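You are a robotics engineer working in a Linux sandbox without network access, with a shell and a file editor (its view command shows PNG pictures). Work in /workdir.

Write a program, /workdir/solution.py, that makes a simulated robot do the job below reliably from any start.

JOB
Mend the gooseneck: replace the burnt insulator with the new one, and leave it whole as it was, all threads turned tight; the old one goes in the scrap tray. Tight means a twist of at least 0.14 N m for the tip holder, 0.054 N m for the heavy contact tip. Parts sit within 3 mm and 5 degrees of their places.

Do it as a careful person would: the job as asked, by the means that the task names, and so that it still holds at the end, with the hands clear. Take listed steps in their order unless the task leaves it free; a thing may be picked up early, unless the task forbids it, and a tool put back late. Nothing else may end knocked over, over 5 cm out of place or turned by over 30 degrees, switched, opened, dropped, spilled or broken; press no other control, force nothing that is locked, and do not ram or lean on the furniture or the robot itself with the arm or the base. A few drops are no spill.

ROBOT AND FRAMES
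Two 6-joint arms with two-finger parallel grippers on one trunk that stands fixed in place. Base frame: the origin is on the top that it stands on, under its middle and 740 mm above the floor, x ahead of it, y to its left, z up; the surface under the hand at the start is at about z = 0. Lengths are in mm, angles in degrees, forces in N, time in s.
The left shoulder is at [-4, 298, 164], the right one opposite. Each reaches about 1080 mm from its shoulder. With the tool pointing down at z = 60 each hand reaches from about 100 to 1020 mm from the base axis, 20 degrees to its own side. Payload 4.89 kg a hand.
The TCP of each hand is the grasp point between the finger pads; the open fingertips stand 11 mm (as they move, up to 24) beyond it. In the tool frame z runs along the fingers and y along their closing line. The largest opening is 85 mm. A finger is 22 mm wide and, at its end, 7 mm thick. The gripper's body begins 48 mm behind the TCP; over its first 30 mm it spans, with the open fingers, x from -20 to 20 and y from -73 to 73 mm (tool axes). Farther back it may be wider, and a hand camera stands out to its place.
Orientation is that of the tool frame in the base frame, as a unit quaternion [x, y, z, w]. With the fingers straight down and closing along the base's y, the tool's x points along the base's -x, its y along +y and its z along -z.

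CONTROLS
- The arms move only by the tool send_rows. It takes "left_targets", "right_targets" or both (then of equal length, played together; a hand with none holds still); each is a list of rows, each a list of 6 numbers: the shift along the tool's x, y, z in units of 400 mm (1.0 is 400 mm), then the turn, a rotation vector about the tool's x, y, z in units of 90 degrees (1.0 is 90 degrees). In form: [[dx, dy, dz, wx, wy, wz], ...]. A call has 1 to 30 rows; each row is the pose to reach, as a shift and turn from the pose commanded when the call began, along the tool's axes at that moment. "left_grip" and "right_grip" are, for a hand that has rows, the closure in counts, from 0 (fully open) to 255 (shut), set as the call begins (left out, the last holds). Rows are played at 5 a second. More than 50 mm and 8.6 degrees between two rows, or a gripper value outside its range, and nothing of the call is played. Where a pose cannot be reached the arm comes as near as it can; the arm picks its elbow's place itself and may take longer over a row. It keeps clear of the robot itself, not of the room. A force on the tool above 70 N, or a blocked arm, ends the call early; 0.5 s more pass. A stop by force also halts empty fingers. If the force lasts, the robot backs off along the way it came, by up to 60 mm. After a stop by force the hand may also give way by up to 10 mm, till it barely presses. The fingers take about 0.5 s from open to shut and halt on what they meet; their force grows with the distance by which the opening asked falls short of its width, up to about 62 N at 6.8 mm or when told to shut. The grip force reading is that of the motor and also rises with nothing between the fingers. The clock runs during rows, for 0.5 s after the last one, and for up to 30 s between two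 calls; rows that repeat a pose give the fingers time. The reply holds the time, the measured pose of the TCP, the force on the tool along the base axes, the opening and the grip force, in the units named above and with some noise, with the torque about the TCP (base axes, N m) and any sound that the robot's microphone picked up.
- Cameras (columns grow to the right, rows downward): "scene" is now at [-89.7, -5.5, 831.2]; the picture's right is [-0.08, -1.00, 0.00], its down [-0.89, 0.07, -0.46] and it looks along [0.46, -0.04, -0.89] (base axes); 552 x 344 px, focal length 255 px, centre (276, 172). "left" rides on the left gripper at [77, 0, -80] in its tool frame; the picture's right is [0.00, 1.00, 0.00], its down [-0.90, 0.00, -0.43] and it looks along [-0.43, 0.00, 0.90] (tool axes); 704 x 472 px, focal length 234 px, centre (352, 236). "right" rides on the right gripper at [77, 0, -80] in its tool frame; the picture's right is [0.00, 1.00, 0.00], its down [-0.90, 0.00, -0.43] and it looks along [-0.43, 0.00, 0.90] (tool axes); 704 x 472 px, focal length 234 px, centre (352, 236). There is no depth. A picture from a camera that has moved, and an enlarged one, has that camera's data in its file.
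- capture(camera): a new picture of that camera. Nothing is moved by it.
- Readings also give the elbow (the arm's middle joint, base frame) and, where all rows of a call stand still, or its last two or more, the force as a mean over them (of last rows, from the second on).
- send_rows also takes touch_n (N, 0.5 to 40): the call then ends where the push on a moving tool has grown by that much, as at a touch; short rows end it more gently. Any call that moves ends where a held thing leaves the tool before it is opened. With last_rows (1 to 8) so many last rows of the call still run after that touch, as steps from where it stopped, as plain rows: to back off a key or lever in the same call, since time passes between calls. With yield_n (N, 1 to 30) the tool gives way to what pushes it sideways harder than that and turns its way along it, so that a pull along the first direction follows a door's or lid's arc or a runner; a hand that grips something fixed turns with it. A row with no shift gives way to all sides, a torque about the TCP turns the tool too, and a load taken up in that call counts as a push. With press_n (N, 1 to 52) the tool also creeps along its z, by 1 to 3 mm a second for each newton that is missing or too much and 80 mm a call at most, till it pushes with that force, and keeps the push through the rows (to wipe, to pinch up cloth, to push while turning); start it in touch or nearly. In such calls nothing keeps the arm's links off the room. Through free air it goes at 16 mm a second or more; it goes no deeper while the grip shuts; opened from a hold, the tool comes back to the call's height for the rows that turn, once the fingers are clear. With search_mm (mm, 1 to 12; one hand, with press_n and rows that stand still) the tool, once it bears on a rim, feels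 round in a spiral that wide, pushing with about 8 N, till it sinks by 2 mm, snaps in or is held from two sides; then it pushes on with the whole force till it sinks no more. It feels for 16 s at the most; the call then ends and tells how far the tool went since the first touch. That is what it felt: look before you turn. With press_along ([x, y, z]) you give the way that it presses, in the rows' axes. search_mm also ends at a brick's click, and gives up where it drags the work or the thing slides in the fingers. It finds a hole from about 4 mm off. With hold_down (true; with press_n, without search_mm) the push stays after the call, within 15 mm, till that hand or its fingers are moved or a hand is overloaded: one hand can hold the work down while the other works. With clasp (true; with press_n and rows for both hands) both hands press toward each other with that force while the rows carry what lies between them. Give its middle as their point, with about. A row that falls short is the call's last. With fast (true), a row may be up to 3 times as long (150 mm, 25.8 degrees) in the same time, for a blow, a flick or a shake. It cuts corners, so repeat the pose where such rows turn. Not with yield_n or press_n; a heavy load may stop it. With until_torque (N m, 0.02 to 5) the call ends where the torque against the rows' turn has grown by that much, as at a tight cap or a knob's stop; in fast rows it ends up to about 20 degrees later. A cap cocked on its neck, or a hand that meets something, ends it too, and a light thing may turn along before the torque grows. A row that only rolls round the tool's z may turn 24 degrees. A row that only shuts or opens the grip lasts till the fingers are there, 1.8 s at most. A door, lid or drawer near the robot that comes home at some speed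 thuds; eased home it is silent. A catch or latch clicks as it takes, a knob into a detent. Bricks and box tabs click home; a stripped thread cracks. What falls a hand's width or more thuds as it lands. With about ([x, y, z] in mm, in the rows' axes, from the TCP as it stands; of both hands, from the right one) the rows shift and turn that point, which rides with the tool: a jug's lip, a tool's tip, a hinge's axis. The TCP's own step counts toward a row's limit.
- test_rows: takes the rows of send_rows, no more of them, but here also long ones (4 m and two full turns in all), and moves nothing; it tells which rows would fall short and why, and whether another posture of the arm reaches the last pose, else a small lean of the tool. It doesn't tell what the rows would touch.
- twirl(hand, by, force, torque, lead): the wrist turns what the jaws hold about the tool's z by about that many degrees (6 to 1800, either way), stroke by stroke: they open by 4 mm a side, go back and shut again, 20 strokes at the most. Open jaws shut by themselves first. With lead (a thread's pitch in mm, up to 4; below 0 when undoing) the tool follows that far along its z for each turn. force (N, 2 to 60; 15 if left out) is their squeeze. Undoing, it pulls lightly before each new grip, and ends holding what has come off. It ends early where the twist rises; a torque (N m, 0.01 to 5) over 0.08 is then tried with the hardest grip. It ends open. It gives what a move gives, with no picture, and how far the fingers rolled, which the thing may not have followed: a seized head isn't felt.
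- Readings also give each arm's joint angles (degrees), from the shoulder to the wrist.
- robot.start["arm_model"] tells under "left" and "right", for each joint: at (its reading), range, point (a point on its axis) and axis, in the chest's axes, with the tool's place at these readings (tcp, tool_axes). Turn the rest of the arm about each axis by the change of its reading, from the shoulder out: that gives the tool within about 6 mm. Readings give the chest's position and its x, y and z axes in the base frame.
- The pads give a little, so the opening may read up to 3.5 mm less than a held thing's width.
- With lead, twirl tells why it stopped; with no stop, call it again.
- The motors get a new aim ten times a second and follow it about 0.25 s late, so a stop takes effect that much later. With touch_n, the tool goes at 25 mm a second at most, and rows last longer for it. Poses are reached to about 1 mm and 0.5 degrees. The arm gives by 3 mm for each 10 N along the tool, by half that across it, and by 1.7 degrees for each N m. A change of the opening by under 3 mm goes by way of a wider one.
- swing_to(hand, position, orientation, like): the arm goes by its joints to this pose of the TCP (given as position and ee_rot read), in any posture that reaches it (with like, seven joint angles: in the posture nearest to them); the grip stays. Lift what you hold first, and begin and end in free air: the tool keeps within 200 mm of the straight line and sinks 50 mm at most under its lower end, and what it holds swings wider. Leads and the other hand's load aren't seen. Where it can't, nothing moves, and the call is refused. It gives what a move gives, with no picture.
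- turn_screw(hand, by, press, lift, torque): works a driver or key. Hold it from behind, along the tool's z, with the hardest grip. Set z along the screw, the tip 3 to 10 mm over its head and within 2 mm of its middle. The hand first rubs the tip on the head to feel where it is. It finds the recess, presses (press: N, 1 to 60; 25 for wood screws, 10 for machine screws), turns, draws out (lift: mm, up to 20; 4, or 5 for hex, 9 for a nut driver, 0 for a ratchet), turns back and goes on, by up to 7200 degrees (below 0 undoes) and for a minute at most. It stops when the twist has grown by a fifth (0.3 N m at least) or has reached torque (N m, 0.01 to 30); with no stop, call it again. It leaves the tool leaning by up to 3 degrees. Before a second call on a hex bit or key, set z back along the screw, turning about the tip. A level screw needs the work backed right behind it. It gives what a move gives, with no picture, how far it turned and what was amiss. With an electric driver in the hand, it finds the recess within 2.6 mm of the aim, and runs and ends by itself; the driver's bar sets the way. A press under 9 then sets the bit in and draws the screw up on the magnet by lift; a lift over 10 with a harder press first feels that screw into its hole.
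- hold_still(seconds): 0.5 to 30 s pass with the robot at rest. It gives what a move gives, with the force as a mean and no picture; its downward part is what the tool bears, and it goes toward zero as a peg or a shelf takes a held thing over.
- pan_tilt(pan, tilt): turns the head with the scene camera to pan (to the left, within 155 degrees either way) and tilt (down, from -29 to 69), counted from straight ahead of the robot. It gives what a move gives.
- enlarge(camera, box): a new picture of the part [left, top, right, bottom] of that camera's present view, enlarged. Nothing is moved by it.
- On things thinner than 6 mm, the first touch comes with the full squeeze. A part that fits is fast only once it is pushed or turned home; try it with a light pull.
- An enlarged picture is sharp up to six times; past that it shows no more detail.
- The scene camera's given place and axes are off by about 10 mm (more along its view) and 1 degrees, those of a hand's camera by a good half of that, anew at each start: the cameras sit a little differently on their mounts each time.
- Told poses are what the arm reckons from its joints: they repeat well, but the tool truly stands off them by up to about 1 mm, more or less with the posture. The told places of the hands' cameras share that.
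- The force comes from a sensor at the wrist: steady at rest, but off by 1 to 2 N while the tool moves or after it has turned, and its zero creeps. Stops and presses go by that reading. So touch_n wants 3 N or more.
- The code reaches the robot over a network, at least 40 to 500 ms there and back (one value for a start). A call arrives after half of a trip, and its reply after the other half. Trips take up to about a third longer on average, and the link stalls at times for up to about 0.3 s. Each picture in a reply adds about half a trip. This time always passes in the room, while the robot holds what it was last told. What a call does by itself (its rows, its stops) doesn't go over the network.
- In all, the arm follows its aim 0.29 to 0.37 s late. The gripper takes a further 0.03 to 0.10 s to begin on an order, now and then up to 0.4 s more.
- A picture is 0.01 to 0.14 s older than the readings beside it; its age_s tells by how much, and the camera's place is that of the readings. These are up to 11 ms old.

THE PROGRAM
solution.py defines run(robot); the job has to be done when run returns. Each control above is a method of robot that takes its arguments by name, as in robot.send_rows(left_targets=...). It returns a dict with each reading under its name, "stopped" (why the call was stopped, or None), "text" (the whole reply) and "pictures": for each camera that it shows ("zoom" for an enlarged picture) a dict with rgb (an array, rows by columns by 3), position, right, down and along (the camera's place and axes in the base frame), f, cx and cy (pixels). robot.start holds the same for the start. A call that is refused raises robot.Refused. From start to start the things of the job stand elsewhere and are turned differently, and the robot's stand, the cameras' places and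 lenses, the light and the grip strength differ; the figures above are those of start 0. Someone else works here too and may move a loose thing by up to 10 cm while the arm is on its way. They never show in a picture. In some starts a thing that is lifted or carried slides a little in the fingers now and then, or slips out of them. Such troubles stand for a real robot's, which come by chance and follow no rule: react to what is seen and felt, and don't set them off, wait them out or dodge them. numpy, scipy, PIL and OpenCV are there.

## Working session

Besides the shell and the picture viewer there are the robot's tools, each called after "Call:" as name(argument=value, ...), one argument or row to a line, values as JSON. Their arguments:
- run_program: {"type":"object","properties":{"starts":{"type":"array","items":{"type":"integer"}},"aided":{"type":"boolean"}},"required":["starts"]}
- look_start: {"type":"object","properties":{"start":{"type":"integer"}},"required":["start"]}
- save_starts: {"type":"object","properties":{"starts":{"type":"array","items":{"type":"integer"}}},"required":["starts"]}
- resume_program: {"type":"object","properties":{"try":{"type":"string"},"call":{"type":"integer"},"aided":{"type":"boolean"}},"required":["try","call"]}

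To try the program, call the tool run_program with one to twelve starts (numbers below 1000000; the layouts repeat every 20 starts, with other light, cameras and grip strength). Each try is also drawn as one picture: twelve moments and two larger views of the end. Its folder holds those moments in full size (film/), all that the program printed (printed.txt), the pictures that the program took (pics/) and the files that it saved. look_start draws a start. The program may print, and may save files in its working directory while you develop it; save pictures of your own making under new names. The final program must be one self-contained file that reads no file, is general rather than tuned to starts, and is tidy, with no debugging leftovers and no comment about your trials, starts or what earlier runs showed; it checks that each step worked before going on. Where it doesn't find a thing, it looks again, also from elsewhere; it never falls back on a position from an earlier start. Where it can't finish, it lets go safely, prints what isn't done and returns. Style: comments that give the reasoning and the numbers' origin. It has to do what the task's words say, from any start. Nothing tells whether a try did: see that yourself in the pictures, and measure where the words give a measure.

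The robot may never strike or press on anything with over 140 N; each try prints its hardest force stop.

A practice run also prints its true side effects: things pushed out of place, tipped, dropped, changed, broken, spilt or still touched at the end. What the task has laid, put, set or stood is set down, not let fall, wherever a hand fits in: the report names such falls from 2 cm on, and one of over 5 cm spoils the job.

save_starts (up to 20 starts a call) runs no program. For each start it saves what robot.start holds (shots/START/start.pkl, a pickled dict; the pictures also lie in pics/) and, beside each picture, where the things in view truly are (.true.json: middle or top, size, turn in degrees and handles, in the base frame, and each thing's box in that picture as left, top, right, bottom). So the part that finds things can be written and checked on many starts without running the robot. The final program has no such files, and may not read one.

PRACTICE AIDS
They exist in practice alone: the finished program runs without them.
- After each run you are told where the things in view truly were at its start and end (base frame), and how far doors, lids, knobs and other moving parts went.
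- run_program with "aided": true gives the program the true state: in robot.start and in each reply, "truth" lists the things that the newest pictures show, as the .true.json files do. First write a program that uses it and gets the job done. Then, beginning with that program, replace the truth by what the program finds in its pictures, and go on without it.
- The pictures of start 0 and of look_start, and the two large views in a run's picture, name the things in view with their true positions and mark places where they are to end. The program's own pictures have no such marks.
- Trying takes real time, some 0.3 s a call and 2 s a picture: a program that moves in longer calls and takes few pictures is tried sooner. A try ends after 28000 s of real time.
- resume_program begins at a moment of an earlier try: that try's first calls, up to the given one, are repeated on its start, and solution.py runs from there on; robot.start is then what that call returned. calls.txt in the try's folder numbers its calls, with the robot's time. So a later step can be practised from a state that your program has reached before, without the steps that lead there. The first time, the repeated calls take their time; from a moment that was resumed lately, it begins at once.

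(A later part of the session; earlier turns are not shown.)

```bash
cd /workdir; cat dev/src/f_job.py
```

```text
# ---------------------------------------------------------------- the job

# Twice what the job calls tight, which leaves room for the torque sensor's 0.02 N m.
HOLDER_TORQUE, TIP_TORQUE = 0.28, 0.12
# The holder's thread advances 1.4 mm a turn. Strokes are whole sixths, so that the pads meet flats again.
PITCH, STROKE = 1.4, 240
# How far over their seats the holder meets its thread and the nozzle its spring, with 1.5 mm to spare.
FIRST_STOP = {HOLDER: 6.0, NOZZLE: 14.0}
# The spring lets the nozzle by at 15 N; at 25 N it would slide in the fingers.
SNAP_N = 21


class Grasp:
    """A way to take a part. grip is the part's pose in the tool's frame, with the fingertips ending at the
    pinched point of it; the jaws close from opening to width."""

    def __init__(self, pose, R, spin, pinched, width, opening):
        self.grip = Pose(fingertip(width) * UP - R @ pinched, R @ turn(-spin * UP))
        self.tool, self.width, self.opening = pose @ self.grip.inverse(), width, opening

    @classmethod
    def along(cls, part, pose, spin, bite, spare=16):
        return cls(pose, FLIP, spin, [0, 0, bite], part.width, part.width + spare)

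    @classmethod
    def across(cls, part, pose, spin, slant, depth):
        """slant is the angle between the fingers and the part's axis; the fingertips end depth mm past the axis."""
        return cls(pose, turn([0, 180 - slant, 0]), pose.upper_side + spin, [-np.sign(slant) * depth, 0, part.waist],
                   part.waist_width, part.girth + 8)

    @classmethod
    def by_ends(cls, part, pose, side, aside, depth):
        length = part.shape.height
        return cls(pose, turn(side * 90 * UP) @ turn([0, 90, 0]), pose.upper_side, [-depth, aside, length / 2],
                   length, length + 10)


class Job:
    def __init__(self, robot):
        self.robot = robot
        # The parts board lies too close to the right arm's base for that arm, so the left one does the work.
        self.hand, self.idle_hand = Hand(robot, "left"), Hand(robot, "right")
        self.bench = Bench()
        self.eye = Eye(self.hand, self.bench)
        self.held = self.grip = None

    # -------- planning

    def ranked(self, grasps, relief, wrist):
        """The (grasp, penalty) pairs that leave the hand room, the best grasp first."""
        scored = []
        for grasp, penalty in grasps:
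            tool, roll = grasp.tool, self.hand.wrist(grasp.tool)
            if tool.tilt > 118 and abs(tool.R[2, 1]) < 0.45 and abs(roll) < 160:
                room = relief.room(self.hand.points(tool, grasp.opening, grasp.width))
                if room:
                    scored.append((penalty + 10 / room + abs(roll - wrist) / 400, grasp))
        return [grasp for _, grasp in sorted(scored, key=lambda item: item[0])]

    def grasp_on_neck(self, part, pose, bite, wrist):
        """Nothing else is as high as the neck, so here the wrist's range alone decides."""
        return min((Grasp.along(part, pose, spin, bite) for spin in range(0, 360, 60 if part.six_sided else 10)),
                   key=lambda grasp: abs(self.hand.wrist(grasp.tool) - wrist))

    def grasp_from_above(self, part, pose):
        """The best grasp along the part's axis, or None. In a tight place a shallower or narrower one may fit."""
        if self.bench.on_axis(pose):
            return self.grasp_on_neck(part, pose, part.bite, -STROKE / 2 if part is HOLDER else 50)
        grasps = ((Grasp.along(part, pose, spin, part.bite + less, spare), less / 6 + 4 / spare)
                  for spin in range(0, 360, 60 if part.six_sided else 10)
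                  for less in (0, 4, 8) if part.bite + less < part.shape.height - 4 for spare in (16, 8))
        best = self.ranked(grasps, self.bench.relief(part), 50)[:8]
        return next((grasp for grasp in best if self.hand.reaches(grasp.tool)), None)

    def grasp_from_side(self, part, pose, tilt):
        """The best grasp from the side that also lets the part be set down with that tilt, or None.
        One that has rolled against something can only be taken by its ends."""
        relief = self.bench.relief(part)
        leans = {slant: max(abs(slant - pose.tilt), abs(slant - tilt)) for slant in range(30, 160, 5)}
        grasps = [(Grasp.across(part, pose, spin, side * slant, depth), lean / 30 - depth / 3)
                  for spin in range(0, 360, 30) for side in (1, -1) for depth in (6, 4, 2, 0)
                  for slant, lean in leans.items() if lean <= 65]
        if tilt:
            grasps += [(Grasp.by_ends(part, pose, side, aside, depth), 1 + (abs(aside) - depth) / 3)
                       for side in (1, -1) for aside in (0, -4, 4, -8, 8) for depth in (6, 3, 0, -3)]
        free = self.bench.free_spots(part, relief)
        return next((grasp for grasp in self.ranked(grasps, relief, 0)[:40] if self.hand.reaches(grasp.tool)
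                     and self.placement(part, grasp.grip, grasp.width, tilt, free, relief)), None)

    def placement(self, part, grip, width, tilt, spots, relief):
        """The tool's pose that sets the part down with that tilt on the first spot with room for it, or None."""
        def fits(tool):
            points = self.hand.points(tool, round(width) + 14, round(width))
            return abs(self.hand.wrist(tool)) < 150 and (points[:, 2] > relief.at(points, 10) - 1).all()

        def roomy(spot):
            for yaw in (0, -90, 90, 180, -45, 45, -135, 135):
                pose = part.shape.resting(tilted(pointing_down(yaw) @ grip.R, tilt), spot)
                tools = [pose @ grip.inverse()]
                if tilt:
                    # A part is laid down only to be stood up later, so there has to be room for that grasp too.
                    tools.append(Grasp.across(part, pose, 0, 60, 0).tool)
                if all(map(fits, tools)):
                    yield tools

        options = itertools.islice((tools for spot in spots for tools in itertools.islice(roomy(spot), 3)), 30)
        return next((tools[0] for tools in options if all(map(self.hand.reaches, tools))), None)

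    # -------- taking and setting down

    def locate(self, part):
        """The part's last known pose or, if it has gone astray, the one that a search gives."""
        bench, eye = self.bench, self.eye
        if part not in bench.places:
            self.hand.jaws(85)
            pose = eye.on_neck(part)
            if not pose:
                eye.hover(bench.neck.p, eye.FAR_Z)
                eye.find_tray()
                eye.find_board()
                pose = eye.search(part)
            bench.places[part] = pose
        return bench.places[part]

    def sight(self, part):
        """Check that the part is still in its place: someone may have moved it."""
        pose = self.eye.confirm(part, self.bench.places.pop(part))
        if not pose:
            raise Setback(f"the {part.name} is not where it was")
        self.bench.places[part] = pose
        return pose

    def close_on(self, part, grasp):
        hand, planned = self.hand, self.bench.places[part]

        def aimed():
            pose = self.sight(part)
            if part.six_sided or 40 < pose.tilt < 150:
                return pose @ grasp.grip.inverse()
            return grasp.tool.shifted(pose.outward(part.shape.middle) - planned.outward(part.shape.middle))

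        top = planned.outward(part.shape.points)[:, 2].max()
        hand.travel(grasp.tool, max(TRAVEL_Z, top + 45))
        hand.jaws(grasp.opening)
        tool = aimed()
        # The pads pass the part in their own plane; feeling begins with the fingertips 20 mm over it.
        way = unit(UP - tool.R[:, 1] * tool.R[2, 1])
        hand.move(tool.shifted(way * (top + 45 - tool.p[2])))
        if hand.approach(tool, (12, 5), way):
            del self.bench.places[part]
            raise Setback(f"the fingers met something on the way to the {part.name}")
        tool = aimed()
        hand.move(tool.shifted(hand.aim.p - hand.pose.p), STEADY)
        hand.jaws(0)
        pose = self.bench.places.pop(part)
        dev('closed', part.name, hand.opening, hand.pose.p - tool.p, hand.wrist(tool), grasp.grip.axis, 180 - tool.tilt, grasp.opening, grasp.grip.p)
        if not grasp.width - 3.5 < hand.opening < grasp.opening - 5:
            raise Setback(f"the fingers missed the {part.name}")
        # Closing centres the part between the pads and lays it flat against them.
        x, _, z = hand.pose.inward(pose.p)
        self.grip = Pose([x, grasp.grip.p[1], z], grasp.grip.R)

    def take(self, part, grasp):
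        hand = self.hand
        on_neck = self.bench.on_axis(self.bench.places[part])
        self.close_on(part, grasp)
        if on_neck and part is HOLDER:
            self.unscrew()
        self.held = part
        # Slowly while the nozzle's spring lets go, and evenly until the bore is off the neck.
        hand.move(hand.aim.shifted(15 * UP), 3)
        if on_neck:
            hand.move(hand.aim.shifted(55 * UP), 10)
        hand.rise()
        self.check_grip()

    def check_grip(self):
        if self.hand.opening < min(self.held.waist_width, TIP_WIDTH) - 3.5:
            raise Setback(f"the {self.held.name} has slipped out of the fingers")

    def inspect(self):
        """See how the part sits in the fingers now. False if that cannot be made out."""
        self.check_grip()
        grip = self.eye.in_hand(self.held, self.grip)
        self.grip = grip or self.grip
        return grip is not None

    def release(self, pose):
        hand, part = self.hand, self.held
        hand.jaws(hand.opening + 12)
        self.held, self.bench.places[part] = None, pose
        hand.move(hand.aim.shifted(20 * UP), 10)
        hand.rise()

    def looks_empty(self, spot):
        """Even the smallest part shows as 150 square mm of lines; the board's little hole shows as 30."""
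        view = self.eye.look(spot, 90, self.held)
        for piece in self.held.shape.pieces:
            view.hide(piece, view.tool @ self.grip)
        grid = np.stack(np.meshgrid(np.arange(-24, 25), np.arange(-24, 25), [0]), -1).reshape(-1, 3)
        points = spot + grid[np.linalg.norm(grid, axis=1) < 24]
        count = (view.lines()[view.index(view.project(points))] & view.shows(points)).sum()
        dev('empty', spot, count)
        return count < 70

    def set_down(self, spots, tilt=0):
        """Put the held part on one of the spots, on its foot or with that tilt, and let go once it bears."""
        hand, part = self.hand, self.held
        relief = self.bench.relief(part)
        free = spots(part, relief)
        while True:
            tool = self.placement(part, self.grip, hand.opening, tilt, free, relief)
            if not tool:
                raise Setback(f"there is no room to set the {part.name} down")
            spot = self.bench.floor((tool @ self.grip).outward(part.shape.middle))
            hand.travel(Pose(spot, pointing_down(hand.angles(tool)[1])))
            self.check_grip()
            if self.looks_empty(spot):
                break
            free = [other for other in free if np.linalg.norm(other - spot) > 45]
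        if tool.tilt < 179:
            hand.travel(tool)
        # From this height not even a part that has slid to the fingertips would touch.
        hand.move(tool.shifted(max(part.shape.height - part.bite + 5, 30) * UP), 25)
        self.inspect()
        pose = part.shape.resting(tilted(tool.R @ self.grip.R, tilt), spot)
        tool = pose @ self.grip.inverse()
        # Feeling goes on 16 mm deeper, in case the board has been taken away.
        touched = hand.approach(tool, (5,)) or hand.move(tool.shifted(-16 * UP), CREEP, touch_n=3)
        self.check_grip()
        dev('set', part.name, hand.pose.p - tool.p, tool.tilt)
        if not touched:
            raise Setback(f"the {part.name} did not come down where it should")
        self.release(pose.shifted((hand.pose.p - tool.p) * [1, 1, 0]))

    def fetch(self, part):
        """Take the part along its axis. One that lies is first stood up: taken with the hand slanted one way
        and set down with it slanted the other way. One on its head, or in a corner, is laid in the open first."""
        for _ in range(4):
            pose = self.locate(part)
            grasp = self.grasp_from_above(part, pose) if pose.tilt < 40 else None
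            if grasp:
                return self.take(part, grasp)
            for tilt in (0, part.lying):
                grasp = self.grasp_from_side(part, pose, tilt)
                if grasp:
                    self.take(part, grasp)
                    self.set_down(self.bench.free_spots, tilt)
                    break
            else:
                del self.bench.places[part]
                raise Setback(f"there is no room to take the {part.name}")
        raise Setback(f"the {part.name} would not stand up")

    # -------- threads

    def regrip(self, wrist):
        """Turn the wrist back to about that angle, with the pads open past the hexagon's 20.6 mm corners."""
        hand = self.hand
        sixths = round((wrist - hand.wrist(hand.aim)) / 60)
        if sixths:
            hand.jaws(27)
            hand.roll(60 * sixths)
            hand.jaws(0)
        if abs(hand.opening - HOLDER.width) > 3.5:
            raise Setback("the fingers have lost the tip holder")

    def unscrew(self):
        hand = self.hand
        for _ in range(10):
            # While the thread holds, the arm gives instead of the holder coming along: 2.5 mm make 8 N.
            start, height = hand.aim, hand.pose.p[2]
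            hand.move(start.shifted(2.5 * UP))
            dev('pull', hand.pose.p[2] - height, hand.pose.p - hand.aim.p)
            if hand.pose.p[2] - height > 1.5 and hand.aim.p[2] - hand.pose.p[2] < 1.5:
                return
            hand.move(start)
            self.regrip(-STROKE / 2)
            hand.roll(STROKE, PITCH)
        raise Setback("the tip holder does not come off")

    def tighten(self, torque, step):
        """Shut the open jaws and turn on by small steps, 24 degrees at most; True once the twist is there.
        The sensor's zero shifts by up to 0.0015 N m for each degree of the wrist, so it is taken right here."""
        hand = self.hand
        idle = hand.twist
        hand.jaws(0)
        for _ in range(int(24 / step)):
            hand.roll(-step)
            dev('tighten', hand.twist - idle, hand.wrist(hand.pose), hand.opening)
            if hand.twist - idle > torque:
                return True
        return False

    def screw_in(self):
        """Run the holder down its three turns of thread, the last third of a turn slowly, and tighten it."""
        hand = self.hand
        self.held = None
        for _ in range(4):
            binds = hand.roll(-STROKE, PITCH, 15, until_torque=0.6)
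            dev('stroke', binds, (hand.pose @ self.grip).p[2] - HOLDER.seat, hand.pose.p - hand.aim.p, hand.twist)
            self.regrip(STROKE / 2)
            if binds:
                break
        for _ in range(40):
            # Running down takes 0.04 N m; on the seat the twist grows by 0.03 N m a degree.
            if hand.roll(-30, PITCH, 4, until_torque=0.15):
                dev('seated', (hand.pose @ self.grip).p[2] - HOLDER.seat, hand.twist, hand.wrist(hand.aim))
                hand.jaws(27)
                if self.tighten(HOLDER_TORQUE, 2):
                    self.held = HOLDER
                    return
            if hand.wrist(hand.aim) < -110:
                self.regrip(STROKE / 2)
        raise Setback("the tip holder's thread has not caught")

    # -------- the steps

    def survey(self):
        # Folded up over its base, the right arm has its shoulder turned back and its hand above the left arm.
        self.idle_hand.move(Pose(self.idle_hand.base + [70, 190, 700], pointing_down(30)))
        self.eye.find_neck()
        for part in (BURNT, RING, HOLDER, DIFFUSER, NOZZLE):
            self.bench.places[part] = self.bench.neck.shifted(part.seat * UP)
        self.eye.hover(self.bench.neck.p, self.eye.FAR_Z)
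        self.eye.find_tray()
        self.eye.find_board()
        self.bench.places[NEW] = self.eye.search(NEW)

    def take_off(self, part):
        if self.held is not part:
            self.fetch(part)
        self.set_down(self.bench.free_spots)

    def scrap(self):
        bench = self.bench
        if self.held is not BURNT:
            self.locate(BURNT)
        if self.held is BURNT or not bench.in_tray(BURNT):
            if self.held is not BURNT:
                self.fetch(BURNT)
            self.eye.hover(bench.tray.p, TRAVEL_Z)
            self.eye.find_tray()
            self.set_down(bench.tray_spots)
        self.eye.hover(bench.places[BURNT].p, TRAVEL_Z)
        self.sight(BURNT)

    def slide_on(self, part):
        """Lower the held part over the neck until it rests on its seat, thread or spring."""
        hand, neck = self.hand, self.bench.neck
        entry = HOLDER.top if part in (DIFFUSER, NOZZLE) else STUD_TOP
        down = self.eye.over(neck.p, entry, STROKE / 2 if part is HOLDER else 50).R

        def carrying(z):
            return Pose(neck.p + z * UP, tilted(down @ self.grip.R, 0)) @ self.grip.inverse()

        hand.travel(carrying(entry))
        hand.move(carrying(entry + 25), 25)
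        seen = self.inspect()
        # The holder is turned about the tool's axis, so it has to be on it.
        most_off, most_slant = (1.0, 2) if part is HOLDER else (8, 15)
        if not seen or abs(self.grip.p[0]) > most_off or 180 - self.grip.tilt > most_slant:
            raise Setback(f"the {part.name} has shifted in the fingers")
        hand.approach(carrying(entry), (14, 7, 2))
        dev('entry', part.name, (hand.pose @ self.grip).p - neck.p - entry * UP, hand.aim.p - hand.pose.p)
        centred = hand.aim
        bottom = centred.p[2] - ((hand.pose @ self.grip).p[2] - part.seat) - 4
        # The bores have 0.3 to 1 mm of play. Where a rim catches, the part is lifted and tried a little aside.
        asides = [np.zeros(3)] + [turn(angle * UP) @ [radius, 0, 0] for radius in (0.8, 1.6)
                                  for angle in (0, 180, 90, 270, 45, 225, 135, 315)]
        for aside in asides:
            if aside.any():
                hand.move(centred.shifted(aside).at_height(hand.aim.p[2] + 3), CREEP)
            hand.move(hand.aim.at_height(bottom), CREEP, touch_n=TOUCH_N)
            self.check_grip()
            high = (hand.pose @ self.grip).p[2] - part.seat
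            dev('peck', part.name, high, (hand.pose @ self.grip).p - neck.p)
            if high < FIRST_STOP.get(part, 2.0):
                return
        raise Setback(f"the {part.name} does not go on")

    def put_on(self, part):
        hand, neck = self.hand, self.bench.neck
        if self.held:
            self.set_down(self.bench.free_spots)
        self.fetch(part)
        self.slide_on(part)
        if part is HOLDER:
            self.screw_in()
        if part is NOZZLE:
            hand.move(hand.aim.shifted(-22 * UP), CREEP, touch_n=SNAP_N)
            dev('snap', (hand.pose @ self.grip).p[2] - part.seat)
        self.release(Pose(neck.p + part.seat * UP, tilted(hand.pose.R @ self.grip.R, 0)))
        self.check_seated(part)

    def check_seated(self, part):
        pose = self.eye.on_neck(part)
        if not pose or abs(pose.p[2] - part.seat) > 2.2:
            del self.bench.places[part]
            raise Setback(f"the {part.name} is not on its seat")

    def tighten_tip(self):
        """The tip has stayed in its holder, but it is proved tight all the same."""
        hand, neck = self.hand, self.bench.neck
        self.eye.hover(neck.p, TRAVEL_Z)
        self.locate(HOLDER)
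        pose = Pose(neck.p + HOLDER.seat * UP, self.sight(HOLDER).R)
        tool = self.grasp_on_neck(HOLDER, pose, TIP_BITE, STROKE / 2).tool
        hand.travel(tool)
        hand.jaws(24)
        hand.move(tool.shifted(30 * UP))
        if hand.approach(tool, (10, 4, 0)):
            raise Setback("the fingers met something on the way to the contact tip")
        # The tip is stiff on its seat, 0.2 N m a degree, hence the small steps.
        if not self.tighten(TIP_TORQUE, 0.6) or abs(hand.opening - TIP_WIDTH) > 3:
            raise Setback("the contact tip is not tight yet")
        hand.jaws(24)
        hand.rise()

    def last_look(self):
        self.scrap()
        self.eye.hover(self.bench.neck.p, self.eye.FAR_Z)

    # -------- setbacks

    def back_off(self):
        """Get the hand up and clear, keeping hold of a part that is still in it."""
        hand = self.hand
        hand.rest()
        if self.held and hand.opening < TIP_WIDTH - 3.5:
            self.held = None
        if not self.held:
            hand.jaws(max(hand.opening + 8, 27))
        if hand.aim.p[2] < TRAVEL_Z - 20:
            hand.move(hand.aim.shifted(20 * UP), STEADY)
        hand.rise()

    def persist(self, step, *parts):
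        for attempt in range(8):
            try:
                if attempt:
                    self.back_off()
                return step(*parts)
            except (Setback, self.robot.Refused) as setback:
                print(f"Setback: {setback}")
        raise Stuck("one step went wrong again and again")

    def let_go(self):
        """Leave nothing in the hand and the hand clear."""
        self.back_off()
        if self.held:
            self.set_down(self.bench.free_spots, 0 if self.grip.tilt > 115 else self.held.lying)


def run(robot):
    job = Job(robot)
    steps = [("find the gooseneck, the tray and the new insulator", job.survey)]
    steps += [(f"take off the {part.name}", job.take_off, part) for part in (NOZZLE, DIFFUSER, HOLDER, RING)]
    steps += [("put the burnt insulator in the scrap tray", job.scrap)]
    steps += [(f"put on the {part.name}", job.put_on, part) for part in (NEW, RING, HOLDER)]
    steps += [("tighten the contact tip", job.tighten_tip)]
    steps += [(f"put on the {part.name}", job.put_on, part) for part in (DIFFUSER, NOZZLE)]
    steps += [("look the work over", job.last_look)]
    for done, (_, *step) in enumerate(steps):
        dev('STEP', _)
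        try:
            job.persist(*step)
        except Stuck as reason:
            print(f"Stopped: {reason}. Not done: " + "; ".join(name for name, *_ in steps[done:]))
            try:
                job.persist(job.let_go)
            except Stuck:
                print("The hand could not be cleared.")
            return
    print("The gooseneck is mended and the burnt insulator is in the scrap tray.")
```

```bash
cd /workdir; cat dev/src/d_hand.py dev/src/e_bench.py
```

```text
# ---------------------------------------------------------------- moving

# At this height of the TCP the foot of a held nozzle is 25 mm over the contact tip.
TRAVEL_Z = 245
# Steps in mm a row. The arm stops 0.3 s late, so that a touch at CREEP adds about 10 N.
SWIFT, STEADY, CREEP = 45, 5, 2
# Twice the force sensor's error while the tool moves.
TOUCH_N = 4


class Hand:
    """One arm: aim is the pose last commanded, pose the one last measured."""

    def __init__(self, robot, side):
        self.robot, self.side = robot, side
        self.base = np.array(robot.start["arm_model"][side]["point"][0])
        self.read(robot.start)
        self.aim = self.pose
        self.blocked = []

    def read(self, reply, at_rest=False):
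        side = self.side
        self.pose = Pose(reply[f"{side}_position"], Rotation.from_quat(reply[f"{side}_ee_rot"]).as_matrix())
        self.opening, self.twist = reply[f"{side}_gripper_width"], reply[f"{side}_moment"][2]
        self.at_rest = at_rest

    def rest(self):
        if not self.at_rest:
            self.read(self.robot.hold_still(seconds=0.5), at_rest=True)

    def mid_yaw(self, tool):
        """The direction of the arm's plane, which passes the wrist at 133 mm. At this yaw the last joint is in
        the middle of its range of 175 degrees either way."""
        x, y, _ = tool.outward(-WRIST_BEHIND_TCP * UP) - self.base
        return np.degrees(np.arctan2(y, x) + np.arcsin(133 / max(np.hypot(x, y), 133)))

    def angles(self, tool):
        """The tool's lean, as a rotation vector, and its yaw within the wrist's range."""
        lean = swing(-UP, tool.axis)
        return rotvec_of(lean), wrapped(rotvec_of(lean.T @ tool.R @ FLIP)[2], self.mid_yaw(tool))

    def wrist(self, tool):
        """About what the last joint reads at that pose."""
        return self.angles(tool)[1] - self.mid_yaw(tool)

    def points(self, tool, *openings):
        """Points on the gripper and the wrist, lowered by what they are to keep free beneath them."""
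        centre = tool.outward(-WRIST_BEHIND_TCP * UP)
        sideways = turn(self.mid_yaw(tool) * UP)[:, 1]
        back = centre - 100 * unit(np.cross(tool.axis, sideways))
        return np.vstack([tool.outward(finger_points(*openings)) - UP, tool.outward(PALM) - 4 * UP,
                          *(WRIST_JOINT + joint for joint in (centre, back, back + 127 * sideways))])

    def route(self, start, goal, step, degrees=8.0):
        (lean, yaw), (last_lean, last_yaw) = self.angles(start), self.angles(goal)
        rotation = np.linalg.norm(last_lean - lean) + abs(last_yaw - yaw)
        count = int(np.ceil(max(np.linalg.norm(goal.p - start.p) / step, rotation / degrees, 1)))
        return [Pose(start.p + t * (goal.p - start.p),
                     turn(lean + t * (last_lean - lean)) @ pointing_down(yaw + t * (last_yaw - yaw)))
                for t in np.arange(1, count + 1) / count]

    def rows(self, poses):
        rows, last = [], np.zeros(3)
        for pose in poses:
            step = self.aim.inverse() @ pose
            rotvec = rotvec_of(step.R)
            # Past half a turn the rotation vector has to go on growing rather than flip over.
            last = min(rotvec, rotvec - 360 * unit(rotvec), key=lambda v: np.linalg.norm(v - last))
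            rows.append(np.r_[step.p / 400, last / 90].tolist())
        return {f"{self.side}_targets": rows}

    def send(self, poses, **options):
        """Play the poses. True if a touch or twist that was asked for ended them; any other stop is a setback."""
        for first in range(0, len(poses), 30):
            some = poses[first:first + 30]
            reply = self.robot.send_rows(**self.rows(some), **options)
            self.read(reply)
            stop = reply["stopped"] or next((key for key in reply if "out of reach" in key), None)
            if not stop:
                self.aim = some[-1]
            elif "on the row's line" in stop:
                step = self.aim.inverse() @ some[-1]
                share = np.clip(step.p @ self.aim.inward(self.pose.p) / (step.p @ step.p + 1e-9), 0, 1)
                self.aim = self.aim @ Pose(share * step.p, turn(share * rotvec_of(step.R)))
                return True
            else:
                self.aim = self.pose
                if "torque grew" in stop:
                    return True
                self.blocked.append(some[-1])
                raise Setback(stop)
        return False

    def move(self, goal, step=SWIFT, **options):
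        return self.send(self.route(self.aim, goal, step), **options)

    def roll(self, degrees, pitch=0.0, step=23.0, **options):
        """Turn about the upright tool's axis, counter-clockwise as seen from above, along a thread of that pitch."""
        count = int(np.ceil(abs(degrees) / step))
        return self.send([self.aim @ Pose(-pitch * angle / 360 * UP, turn(-angle * UP))
                          for angle in np.linspace(0, degrees, count + 1)[1:]], **options)

    def jaws(self, opening):
        """Each mm of opening is three counts."""
        self.send([self.aim], **{f"{self.side}_grip": int(np.clip(255 - 3 * opening, 0, 255))})

    def rise(self, z=TRAVEL_Z):
        if self.aim.p[2] < z - 1:
            self.move(self.aim.at_height(z))

    def travel(self, goal, z=TRAVEL_Z):
        """Go up first, then across, to that height over the goal."""
        self.rise(z)
        # Each stop leaves the commanded pose a little uncertain; in free air the measured one shows where it is.
        drift = self.aim.inverse() @ self.pose
        if np.linalg.norm(drift.p) > 1.5 or np.linalg.norm(rotvec_of(drift.R)) > 0.7:
            self.rest()
            dev('drift', drift.p, rotvec_of(drift.R))
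            self.aim = self.pose
        self.move(goal.at_height(z))

    def approach(self, goal, heights, way=UP):
        """Come down on the goal in stages; True if something is touched. The joints' friction leaves the tool up
        to 0.8 mm off, alike from one stage to the next, so each stage allows for what the last one missed."""
        miss = np.zeros(3)
        for height in heights:
            if self.move(goal.shifted(height * way + miss), STEADY, touch_n=TOUCH_N):
                return True
            miss = self.aim.p - self.pose.p
        return False

    def reaches(self, goal):
        """Whether the arm gets there from above. Where it has once been stopped, it does not try again."""
        if any(np.linalg.norm((goal.p - pose.p)[:2]) < 40 and angle_between(goal.axis, pose.axis) < 15
               for pose in self.blocked if pose.tilt < 160):
            return False
        above = goal.at_height(max(goal.p[2], TRAVEL_Z))
        poses = self.route(self.aim, above, 200, 30) + self.route(above, goal, 40)
        return not any("fall short" in key for key in self.robot.test_rows(**self.rows(poses)))


# ---------------------------------------------------------------- what stands where

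class Relief:
    """The heights of some pieces on a 1 mm grid. A hand that is clear of them can come and go straight upward."""

    REACH = 600

    def __init__(self, centre, pieces):
        self.corner = centre[:2] - self.REACH
        self.heights = np.zeros((2 * self.REACH,) * 2, np.float32)
        corners = [pose.outward(piece.loops.reshape(-1, 3)) for piece, pose in pieces]
        for points in sorted(corners, key=lambda p: p[:, 2].max()):
            hull = cv2.convexHull(np.rint(points[:, :2] - self.corner).astype(np.int32))
            cv2.fillConvexPoly(self.heights, hull, points[:, 2].max())
        self.widened = {}

    def at(self, points, margin=0):
        """The highest within margin mm of each point or, for a margin below zero, the lowest."""
        if margin not in self.widened:
            disc = cv2.getStructuringElement(cv2.MORPH_ELLIPSE, (2 * abs(margin) + 1,) * 2)
            self.widened[margin] = (cv2.dilate if margin > 0 else cv2.erode)(self.heights, disc)
        cells = np.clip(np.rint(points[..., :2] - self.corner), 0, 2 * self.REACH - 1).astype(int)
        return self.widened[margin][cells[..., 1], cells[..., 0]]

    def room(self, points):
        """By how many mm, up to 10, the points could be off sideways and still be clear."""
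        return next((margin for margin in (10, 6, 4, 3, 2, 1) if (points[:, 2] > self.at(points, margin)).all()), 0)


class Bench:
    """The poses of the stand, the tray, the board and of each part that is not in the hand or lost."""

    def __init__(self):
        self.neck = self.tray = self.board = None
        self.places = {}

    def furniture(self):
        things = (gooseneck(), self.neck), (TRAY, self.tray), (BOARD, self.board)
        return [(shape, pose) for shape, pose in things if pose]

    def others(self, part):
        return [(other.shape, pose) for other, pose in self.places.items() if other is not part]

    def on_axis(self, pose):
        return np.linalg.norm((pose.p - self.neck.p)[:2]) < 6 and pose.p[2] > 80

    def floor(self, point):
        """The point under this one on which a part would rest: on the plate, tray, board or bench."""
        point = np.array([point[0], point[1], 0.0])
        slabs = [(shape.pieces[0], pose) for shape, pose in self.furniture()]
        return point + UP * max([slab.high[2] for slab, pose in slabs if slab.distance(pose.inward(point + UP)) < 0],
                                default=0.0)

    def relief(self, part):
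        """All that a hand has to keep clear of when it handles this part."""
        things = self.furniture() + self.others(part)
        pieces = [(piece, pose) for shape, pose in things for piece in shape.pieces]
        relief = Relief(self.neck.p, pieces + [(CLAMP_SCREW, self.neck)])
        # The leaflet, 265 mm high and leaning back by 193 mm, stands somewhere behind the work.
        # The hand keeps out of where it would be if it stood as near as it can.
        foot = max([self.neck.p[0] + 125] + [pose.p[0] + 20 for pose in self.places.values()])
        behind = relief.corner[0] + np.arange(2 * relief.REACH) - foot
        np.maximum(relief.heights, np.clip(behind * 265 / 193, 0, 265), out=relief.heights, casting="unsafe")
        return relief

    def free_spots(self, part, relief):
        """Level spots for a part, the best first: on the board, and a hand's width from the other parts."""
        grid = np.stack(np.meshgrid(np.arange(-130, 111, 10), np.arange(-300, 201, 10), [0]), -1).reshape(-1, 3)
        spots = self.neck.p + grid
        spots[:, 2] = relief.at(spots, 28)
        # A lying part leaves the hand no choice of direction, so it gets 50 mm more.
        apart = np.min([np.linalg.norm((spots - pose.outward(shape.middle))[:, :2], axis=1) - 50 * (pose.tilt > 40)
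                        for shape, pose in self.others(part) + [(FOOT, self.neck)]], axis=0)
        from_neck = np.linalg.norm(grid, axis=1)
        on_board = abs(spots[:, 2] - BOARD.height) < 1
        usable = (spots[:, 2] == relief.at(spots, -28)) & (on_board | (spots[:, 2] == 0))
        usable &= (apart > 55) & (from_neck > 95)
        merit = np.minimum(apart, 70) + 10 * on_board - 0.02 * from_neck + 0.02 * grid[:, 0]
        chosen = []
        for spot in spots[usable][np.argsort(-merit[usable])]:
            if all(np.linalg.norm(spot - other) > 25 for other in chosen):
                chosen.append(spot)
        return chosen

    def tray_spots(self, part, relief):
        spots = self.tray.outward([(x, y, TRAY.pieces[0].high[2]) for x in (0, -30, 30) for y in (0, -20, 20)])
        return [spot for spot in spots if relief.at(spot, int(part.shape.radius)) < spot[2] + 1]

    def in_tray(self, part):
        x, y, z = self.tray.inward(self.places[part].outward(part.shape.middle))
        return abs(x) < 50 and abs(y) < 40 and z < 25


# ---------------------------------------------------------------- finding things

# A part that is where it is thought to be matches by 0.6 to 0.95; other things reach about 0.4.
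SURE = 0.5


def attitudes(part, leaning=False):
    """The ways in which a part can rest: on its foot, its head, its side or, tipped a little, on an edge."""
    ways = [turn(spin * UP) for spin in ((0, 15, 30, 45) if part.six_sided else (0,))]
    if not part.reversible:
        ways.append(FLIP)
    ways += [turn(yaw * UP) @ turn([part.lying, 0, 0]) for yaw in range(0, 180 if part.reversible else 360, 12)]
    if leaning:
        ways += [turn(yaw * UP) @ turn([tilt, 0, 0]) for tilt, step in ((13, 45), (35, 30), (65, 20), (120, 20))
                 for yaw in range(0, 360, step)]
    return ways


def slabs(view, shape, colour):
    """The poses, each with its match and the best first, of patches that have a flat thing's colour and size."""
    slab = shape.pieces[0]
    size = (slab.high - slab.low)[:2]
    mask = (view.colour_map(colour) > 0.6).astype(np.uint8)
    for operation, width in ((cv2.MORPH_OPEN, 5), (cv2.MORPH_CLOSE, 7)):
        mask = cv2.morphologyEx(mask, operation, np.ones((width, width), np.uint8))
    found = []
    for contour in cv2.findContours(mask, cv2.RETR_EXTERNAL, cv2.CHAIN_APPROX_SIMPLE)[0]:
        middle, sides, yaw = cv2.minAreaRect(view.on_level(contour, shape.middle[2] / 2)[:, :2].astype(np.float32))
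        if (abs(np.sort(sides) / np.sort(size) - 1) < 0.4).all():
            yaw = wrapped(yaw + 90 * ((sides[0] > sides[1]) != (size[0] > size[1])), 0, 180)
            found.append(fit([view], shape, Pose([*middle, 0], turn(yaw * UP)), (20, 20, 0, 0, 0, 10),
                             blurs=(30, 4, 3, 3, 2, 2, 1, 1, 0.5)))
    return sorted(found, key=lambda item: -item[0])


def sightings(view, part, bench):
    """Rough poses, with their match, at which a wide view may show the part."""
    known = np.zeros(view.cover.shape, np.uint8)
    for shape, pose in bench.furniture() + bench.others(part):
        known[view.index(Outline(view, shape, pose).pixels)] = 1
    known = cv2.dilate(known, np.ones((9, 9), np.uint8))
    colour = np.max([view.colour_map(piece.colour) for piece in part.shape.pieces], axis=0)
    colour = cv2.dilate(cv2.erode(colour, np.ones((3, 3), np.uint8)), np.ones((9, 9), np.uint8))
    scale = view.scale(view.on_level(view.size / 2, 0)[0])
    lines = view.lines() & (known == 0)
    # Farther back the leaflet is in the way of a close look.
    lines[np.nonzero(lines)] = view.on_level(np.argwhere(lines)[:, ::-1], 0)[:, 0] < bench.neck.p[0] + 225
    # Where lines that nothing accounts for crowd round the part's colour, all its attitudes are tried.
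    interest = cv2.GaussianBlur(lines * colour, (0, 0), 9 * scale)
    found = []
    while len(found) < 8 and interest.max() > 0.02:
        peak = np.array(cv2.minMaxLoc(interest)[3])
        cv2.circle(interest, peak.tolist(), int(24 * scale), 0, -1)
        trials = []
        for R in attitudes(part):
            middle = part.shape.resting(R, bench.floor(view.on_level(peak, 20)[0])).outward(part.shape.middle)
            pose = part.shape.resting(R, bench.floor(view.on_level(peak, middle[2])[0]))
            score, shift = Outline(view, part.shape, pose).slide(0.8 * part.shape.radius)
            trials.append((score, part.shape.resting(R, bench.floor(view.on_level(peak + shift, middle[2])[0]))))
        found.append(best_of(fit([view], part.shape, pose, (5, 5, 0, 5, 5, 10), blurs=(1.5, 1, 1, 0.5, 0.5))
                             for _, pose in sorted(trials, key=lambda item: -item[0])[:3]))
    return found


def best_of(scored):
    return max(scored, key=lambda item: item[0], default=(0.0, None))


def pose_in(views, part, middle, bench):
    """The match and pose of a part whose middle is about there, from views of several sides."""
    trials = []
    for R in attitudes(part, leaning=True):
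        pose = part.shape.resting(R, bench.floor(middle))
        trials.append((sum(Outline(view, part.shape, pose).slide(14)[0] for view in views), pose))
    score, pose = best_of(fit(views, part.shape, pose, (20, 20, 20, 15, 15, 15), blurs=(14, 2, 2, 1.5, 1.5) + BLURS)
                          for _, pose in sorted(trials, key=lambda item: -item[0])[:4])
    if part.reversible and pose.tilt > 90:
        pose = pose @ Pose(part.shape.height * UP, FLIP)
    floor = bench.floor(pose.p)
    if pose.tilt < 3 and abs(pose.p[2] - floor[2]) < 2:
        # It stands flat, which fixes its height and tilt better than the pictures do.
        upright = Pose(floor, tilted(pose.R, 0))
        return fit(views, part.shape, upright, (2, 2, 0, 0, 0, 5))
    return score, pose


class Eye:
    """The working hand's camera, and all that is found with it."""

    # The TCP's height for wide views, and for close ones: there the fingertips are 13 mm over the nozzle.
    FAR_Z, NEAR_Z = 340, 215

    def __init__(self, hand, bench):
        self.hand, self.bench = hand, bench
        self.whole = hand.robot.start["pictures"][hand.side]
        self.error, self.bench_tint = Pose(), None

    def look(self, point, radius, subject=None):
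        """A view that reaches radius mm above and below the point, with what hides the subject marked in it."""
        hand, whole = self.hand, self.whole
        hand.rest()
        x, y, depth = (hand.pose @ CAMERA_MOUNT @ self.error).inward(point)
        size = np.array(whole["rgb"].shape[1::-1])
        half = size * np.clip(whole["f"] * radius / depth / size[1], 1 / 12, 0.45)
        centre = np.clip(np.array([whole["cx"], whole["cy"]]) + whole["f"] / depth * np.array([x, y]), half, size - half)
        reply = hand.robot.enlarge(camera=hand.side, box=np.r_[centre - half, centre + half].astype(int).tolist())
        view = View(reply["pictures"]["zoom"], hand.pose.p, self.error, self.bench_tint)
        for box in fingers(hand.opening, grown=1.0):
            view.hide(box, view.tool)
        if subject:
            for piece in (BLOCK, *POST):
                view.hide(piece, self.bench.neck)
            for shape, pose in self.bench.others(subject):
                for piece in shape.pieces:
                    view.hide(piece, pose)
        return view

    def over(self, point, z, wrist=50):
        return Pose(point, pointing_down(self.hand.mid_yaw(Pose(point, FLIP)) + wrist)).at_height(z)

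    def hover(self, point, z, wrist=50):
        self.hand.travel(self.over(point, z, wrist), z)

    def circle(self, point):
        """Stop over the point with the camera on three sides of it in turn."""
        self.hover(point, self.NEAR_Z, 130)
        for roll in (0, -115, -115):
            self.hand.roll(roll)
            yield

    def find_neck(self):
        """Look down on the bench, from its middle outward, for the stand's blue plate."""
        for x, y in ((300, -100), (300, 200), (300, -350), (500, -100), (500, 250), (200, -100)):
            spot = np.array([x, y, 0.0])
            if not self.hand.reaches(self.over(spot, self.FAR_Z)):
                continue
            self.hover(spot, self.FAR_Z)
            self.bench_tint = None
            first = self.look(spot, 190)
            self.bench_tint = first.bench
            for _, plate in slabs(first, FOOT, "blue")[:2]:
                # Its picture on the leaflet is not on the bench, so that it seems to move with the camera.
                self.hover(plate.p + [0, 120 * np.sign(plate.p[1] - y), 0], self.FAR_Z)
                second = self.look(plate.p, 110)
                if any(np.linalg.norm(again.p - plate.p) < 15 for _, again in slabs(second, FOOT, "blue")):
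                    if self.calibrate(plate, [first, second]):
                        return
        raise Stuck("the gooseneck was not found")

    def calibrate(self, plate, wide):
        """Find the neck's axis and the camera's true place together. Seen from three sides, the plate far below
        and the nozzle's mouth close by fix both to about 0.2 mm."""
        close = []
        for _ in self.circle(plate.p):
            wide.append(self.look(plate.p + 30 * UP, 95))
            close.append(self.look(plate.p + 160 * UP, 38))

        def arrange(numbers, pairs):
            error, neck = Pose(numbers[:3], turn(numbers[3:6])), plate @ Pose([*numbers[6:8], 0], turn(numbers[8] * UP))
            return [(view, view.told @ error, shape, neck.shifted(height * UP)) for view, shape, height in pairs]

        feet, mouths = [(view, FOOT, 0) for view in wide], [(view, NOZZLE.shape, NOZZLE.seat) for view in close]
        everything = [(view, gooseneck(RING, NOZZLE), 0) for view in wide + close]
        numbers = np.zeros(9)
        for pairs, blurs in ((feet, (30, 3, 3, 2, 2, 1.5, 1, 1)), (feet + mouths, (12,)), (everything, (1.5,) + BLURS)):
            # The camera is off by some 5 mm, more along its view, and half a degree.
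            numbers += solve(lambda more: arrange(numbers + more, pairs), (4, 4, 9, 0.5, 0.5, 0.5, 8, 8, 2), blurs)
        matches = []
        for view, view.camera, shape, neck in arrange(numbers, everything):
            matches.append(Outline(view, shape, neck).match())
        dev('cal', numbers, neck.p, np.array(matches))
        if min(matches) < 0.7 * SURE:
            return False
        self.error, self.bench.neck = Pose(numbers[:3], turn(numbers[3:6])), neck
        return True

    def find_flat(self, shape, colour, near):
        """The pose of the tray or the board, or None. The hand moves only if it is not to be seen from here."""
        for shift in (None, (0, 0, 0), (0, 150, 0), (0, -150, 0), (150, 0, 0)):
            spot = near + (shift or 0)
            if shift and self.hand.reaches(self.over(spot, self.FAR_Z)):
                self.hover(spot, self.FAR_Z)
            score, pose = best_of(slabs(self.look(spot, 220), shape, colour))
            dev('flat', colour, score, pose and pose.p)
            if score > SURE:
                return pose
        return None

    def find_tray(self):
        self.bench.tray = self.find_flat(TRAY, "red", (self.bench.tray or self.bench.neck).p)
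        if not self.bench.tray:
            raise Stuck("the scrap tray was not found")

    def find_board(self):
        self.bench.board = self.find_flat(BOARD, "dark", (self.bench.board or self.bench.neck).p)

    def confirm(self, part, pose):
        """The part's exact pose if it is within a few mm of this one and at its height, else None."""
        view = self.look(pose.outward(part.shape.middle), part.shape.radius + 10, part)
        if view.shows(Outline(view, part.shape, pose).points).mean() < 0.5:
            # Behind the neck it can be neither measured nor missed; the fingers will tell.
            return pose
        spins = (0, -20, 20) if part.six_sided and pose.tilt < 20 else (0,)
        score, found = best_of(fit([view], part.shape, pose @ Pose(R=turn(spin * UP)), (3, 3, 0, 0, 0, 10), blurs=blurs)
                               for spin in spins for blurs in (BLURS[3:], (SLIDING,) + BLURS))
        dev('confirm', part.name, score, found.p - pose.p)
        return found if score > SURE else None

    def on_neck(self, part):
        """The part's pose if it sits on the neck, at whatever height, else None. Views from opposite sides tell
        its height from its play."""
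        neck = self.bench.neck
        highest = HOLDER.top if part in (DIFFUSER, NOZZLE) else STUD_TOP
        views = []
        for wrist in (-60, 100):
            self.hover(neck.p, max(TRAVEL_Z, highest + part.shape.height + 35), wrist)
            views.append(self.look(neck.p + UP * (highest + part.top) / 2, 60, part))
        trials = [neck @ Pose(z * UP, turn(spin * UP)) for z in np.arange(part.seat, highest + 1)
                  for spin in ((0, 15, 30, 45) if part.six_sided else (0,))]
        trials.sort(key=lambda pose: -sum(Outline(view, part.shape, pose).slide(0)[0] for view in views))
        score, pose = best_of(fit(views, part.shape, pose, (1, 1, 3, 2, 2, 10)) for pose in trials[:4])
        dev('on_neck', part.name, score, pose.p - neck.p - part.seat * UP, pose.tilt)
        return pose if score > SURE else None

    def examine(self, part, middle):
        views = [self.look(middle, part.shape.radius + 25, part) for _ in self.circle(middle)]
        score, pose = pose_in([view for view in views if view.shows(middle)] or views, part, middle, self.bench)
        dev('examine', part.name, score, pose.outward(part.shape.middle), pose.tilt)
        return pose if score > SURE and -3 < pose.outward(part.shape.points)[:, 2].min() < 45 else None

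    def search(self, part):
        """Look for a loose part round the neck, from two sides, and then farther and farther away."""
        dismissed = []
        for x, y, wrist in ((0, 0, 50), (0, -60, -130), (0, -250, 50), (0, 250, 50), (-120, -60, -40), (160, 0, 50),
                            (0, -420, -130), (160, -350, 50), (160, 300, 50), (0, 60, 140)):
            spot = self.bench.neck.p + [x, y, 0]
            if not self.hand.reaches(self.over(spot, self.FAR_Z, wrist)):
                continue
            self.hover(spot, self.FAR_Z, wrist)
            leads = [lead for side in (-110, 110) for lead in
                     sightings(self.look(spot + side * self.hand.pose.R[:, 1], 160, part), part, self.bench)]
            for score, pose in sorted(leads, key=lambda item: -item[0])[:3]:
                middle = pose.outward(part.shape.middle)
                dev('lead', part.name, score, middle, pose.tilt)
                if score > SURE and all(np.linalg.norm(middle - other) > 15 for other in dismissed):
                    if self.hand.reaches(self.over(middle, self.NEAR_Z)):
                        found = self.examine(part, middle)
                        if found:
                            return found
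                    dismissed.append(middle)
        raise Stuck(f"the {part.name} was not found")

    def in_hand(self, part, grip):
        """The held part's pose in the tool's frame, or None. The pads let it slide and swivel only in their own
        plane. A close view serves for small slides; a wider one follows if it has gone farther."""
        middle = Pose(grip.outward(part.shape.middle))
        for reach in (12, part.shape.height):
            view = self.look(self.hand.pose.outward(middle.p + reach / 2 * UP), part.shape.radius + reach / 2 + 3)
            tool = view.tool
            score, pose = fit([view], part.shape, tool @ grip, (0.3, 0.2, 0.3, 0, 0.3, 0), tool.R, BLURS[4:])
            trials = [tool @ middle @ Pose([x, 0, z], turn([0, swivel, 0])) @ middle.inverse() @ grip
                      for x in (-4, 0, 4) for z in np.arange(-3, reach + 1, 3) for swivel in range(-30, 31, 10)]
            trials.sort(key=lambda trial: -Outline(view, part.shape, trial).slide(1)[0])
            slid = best_of(fit([view], part.shape, trial, (2, 0.2, 3, 0, 8, 0), tool.R) for trial in trials[:4])
            dev('in_hand', part.name, score, slid[0], *[np.r_[(tool.inverse() @ p).p - grip.p, angle_between(p.axis, -tool.axis)] for p in (pose, slid[1])])
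            if slid[0] > 1.15 * score:
                score, pose = slid
            if score > SURE:
                return tool.inverse() @ pose
        return None
```

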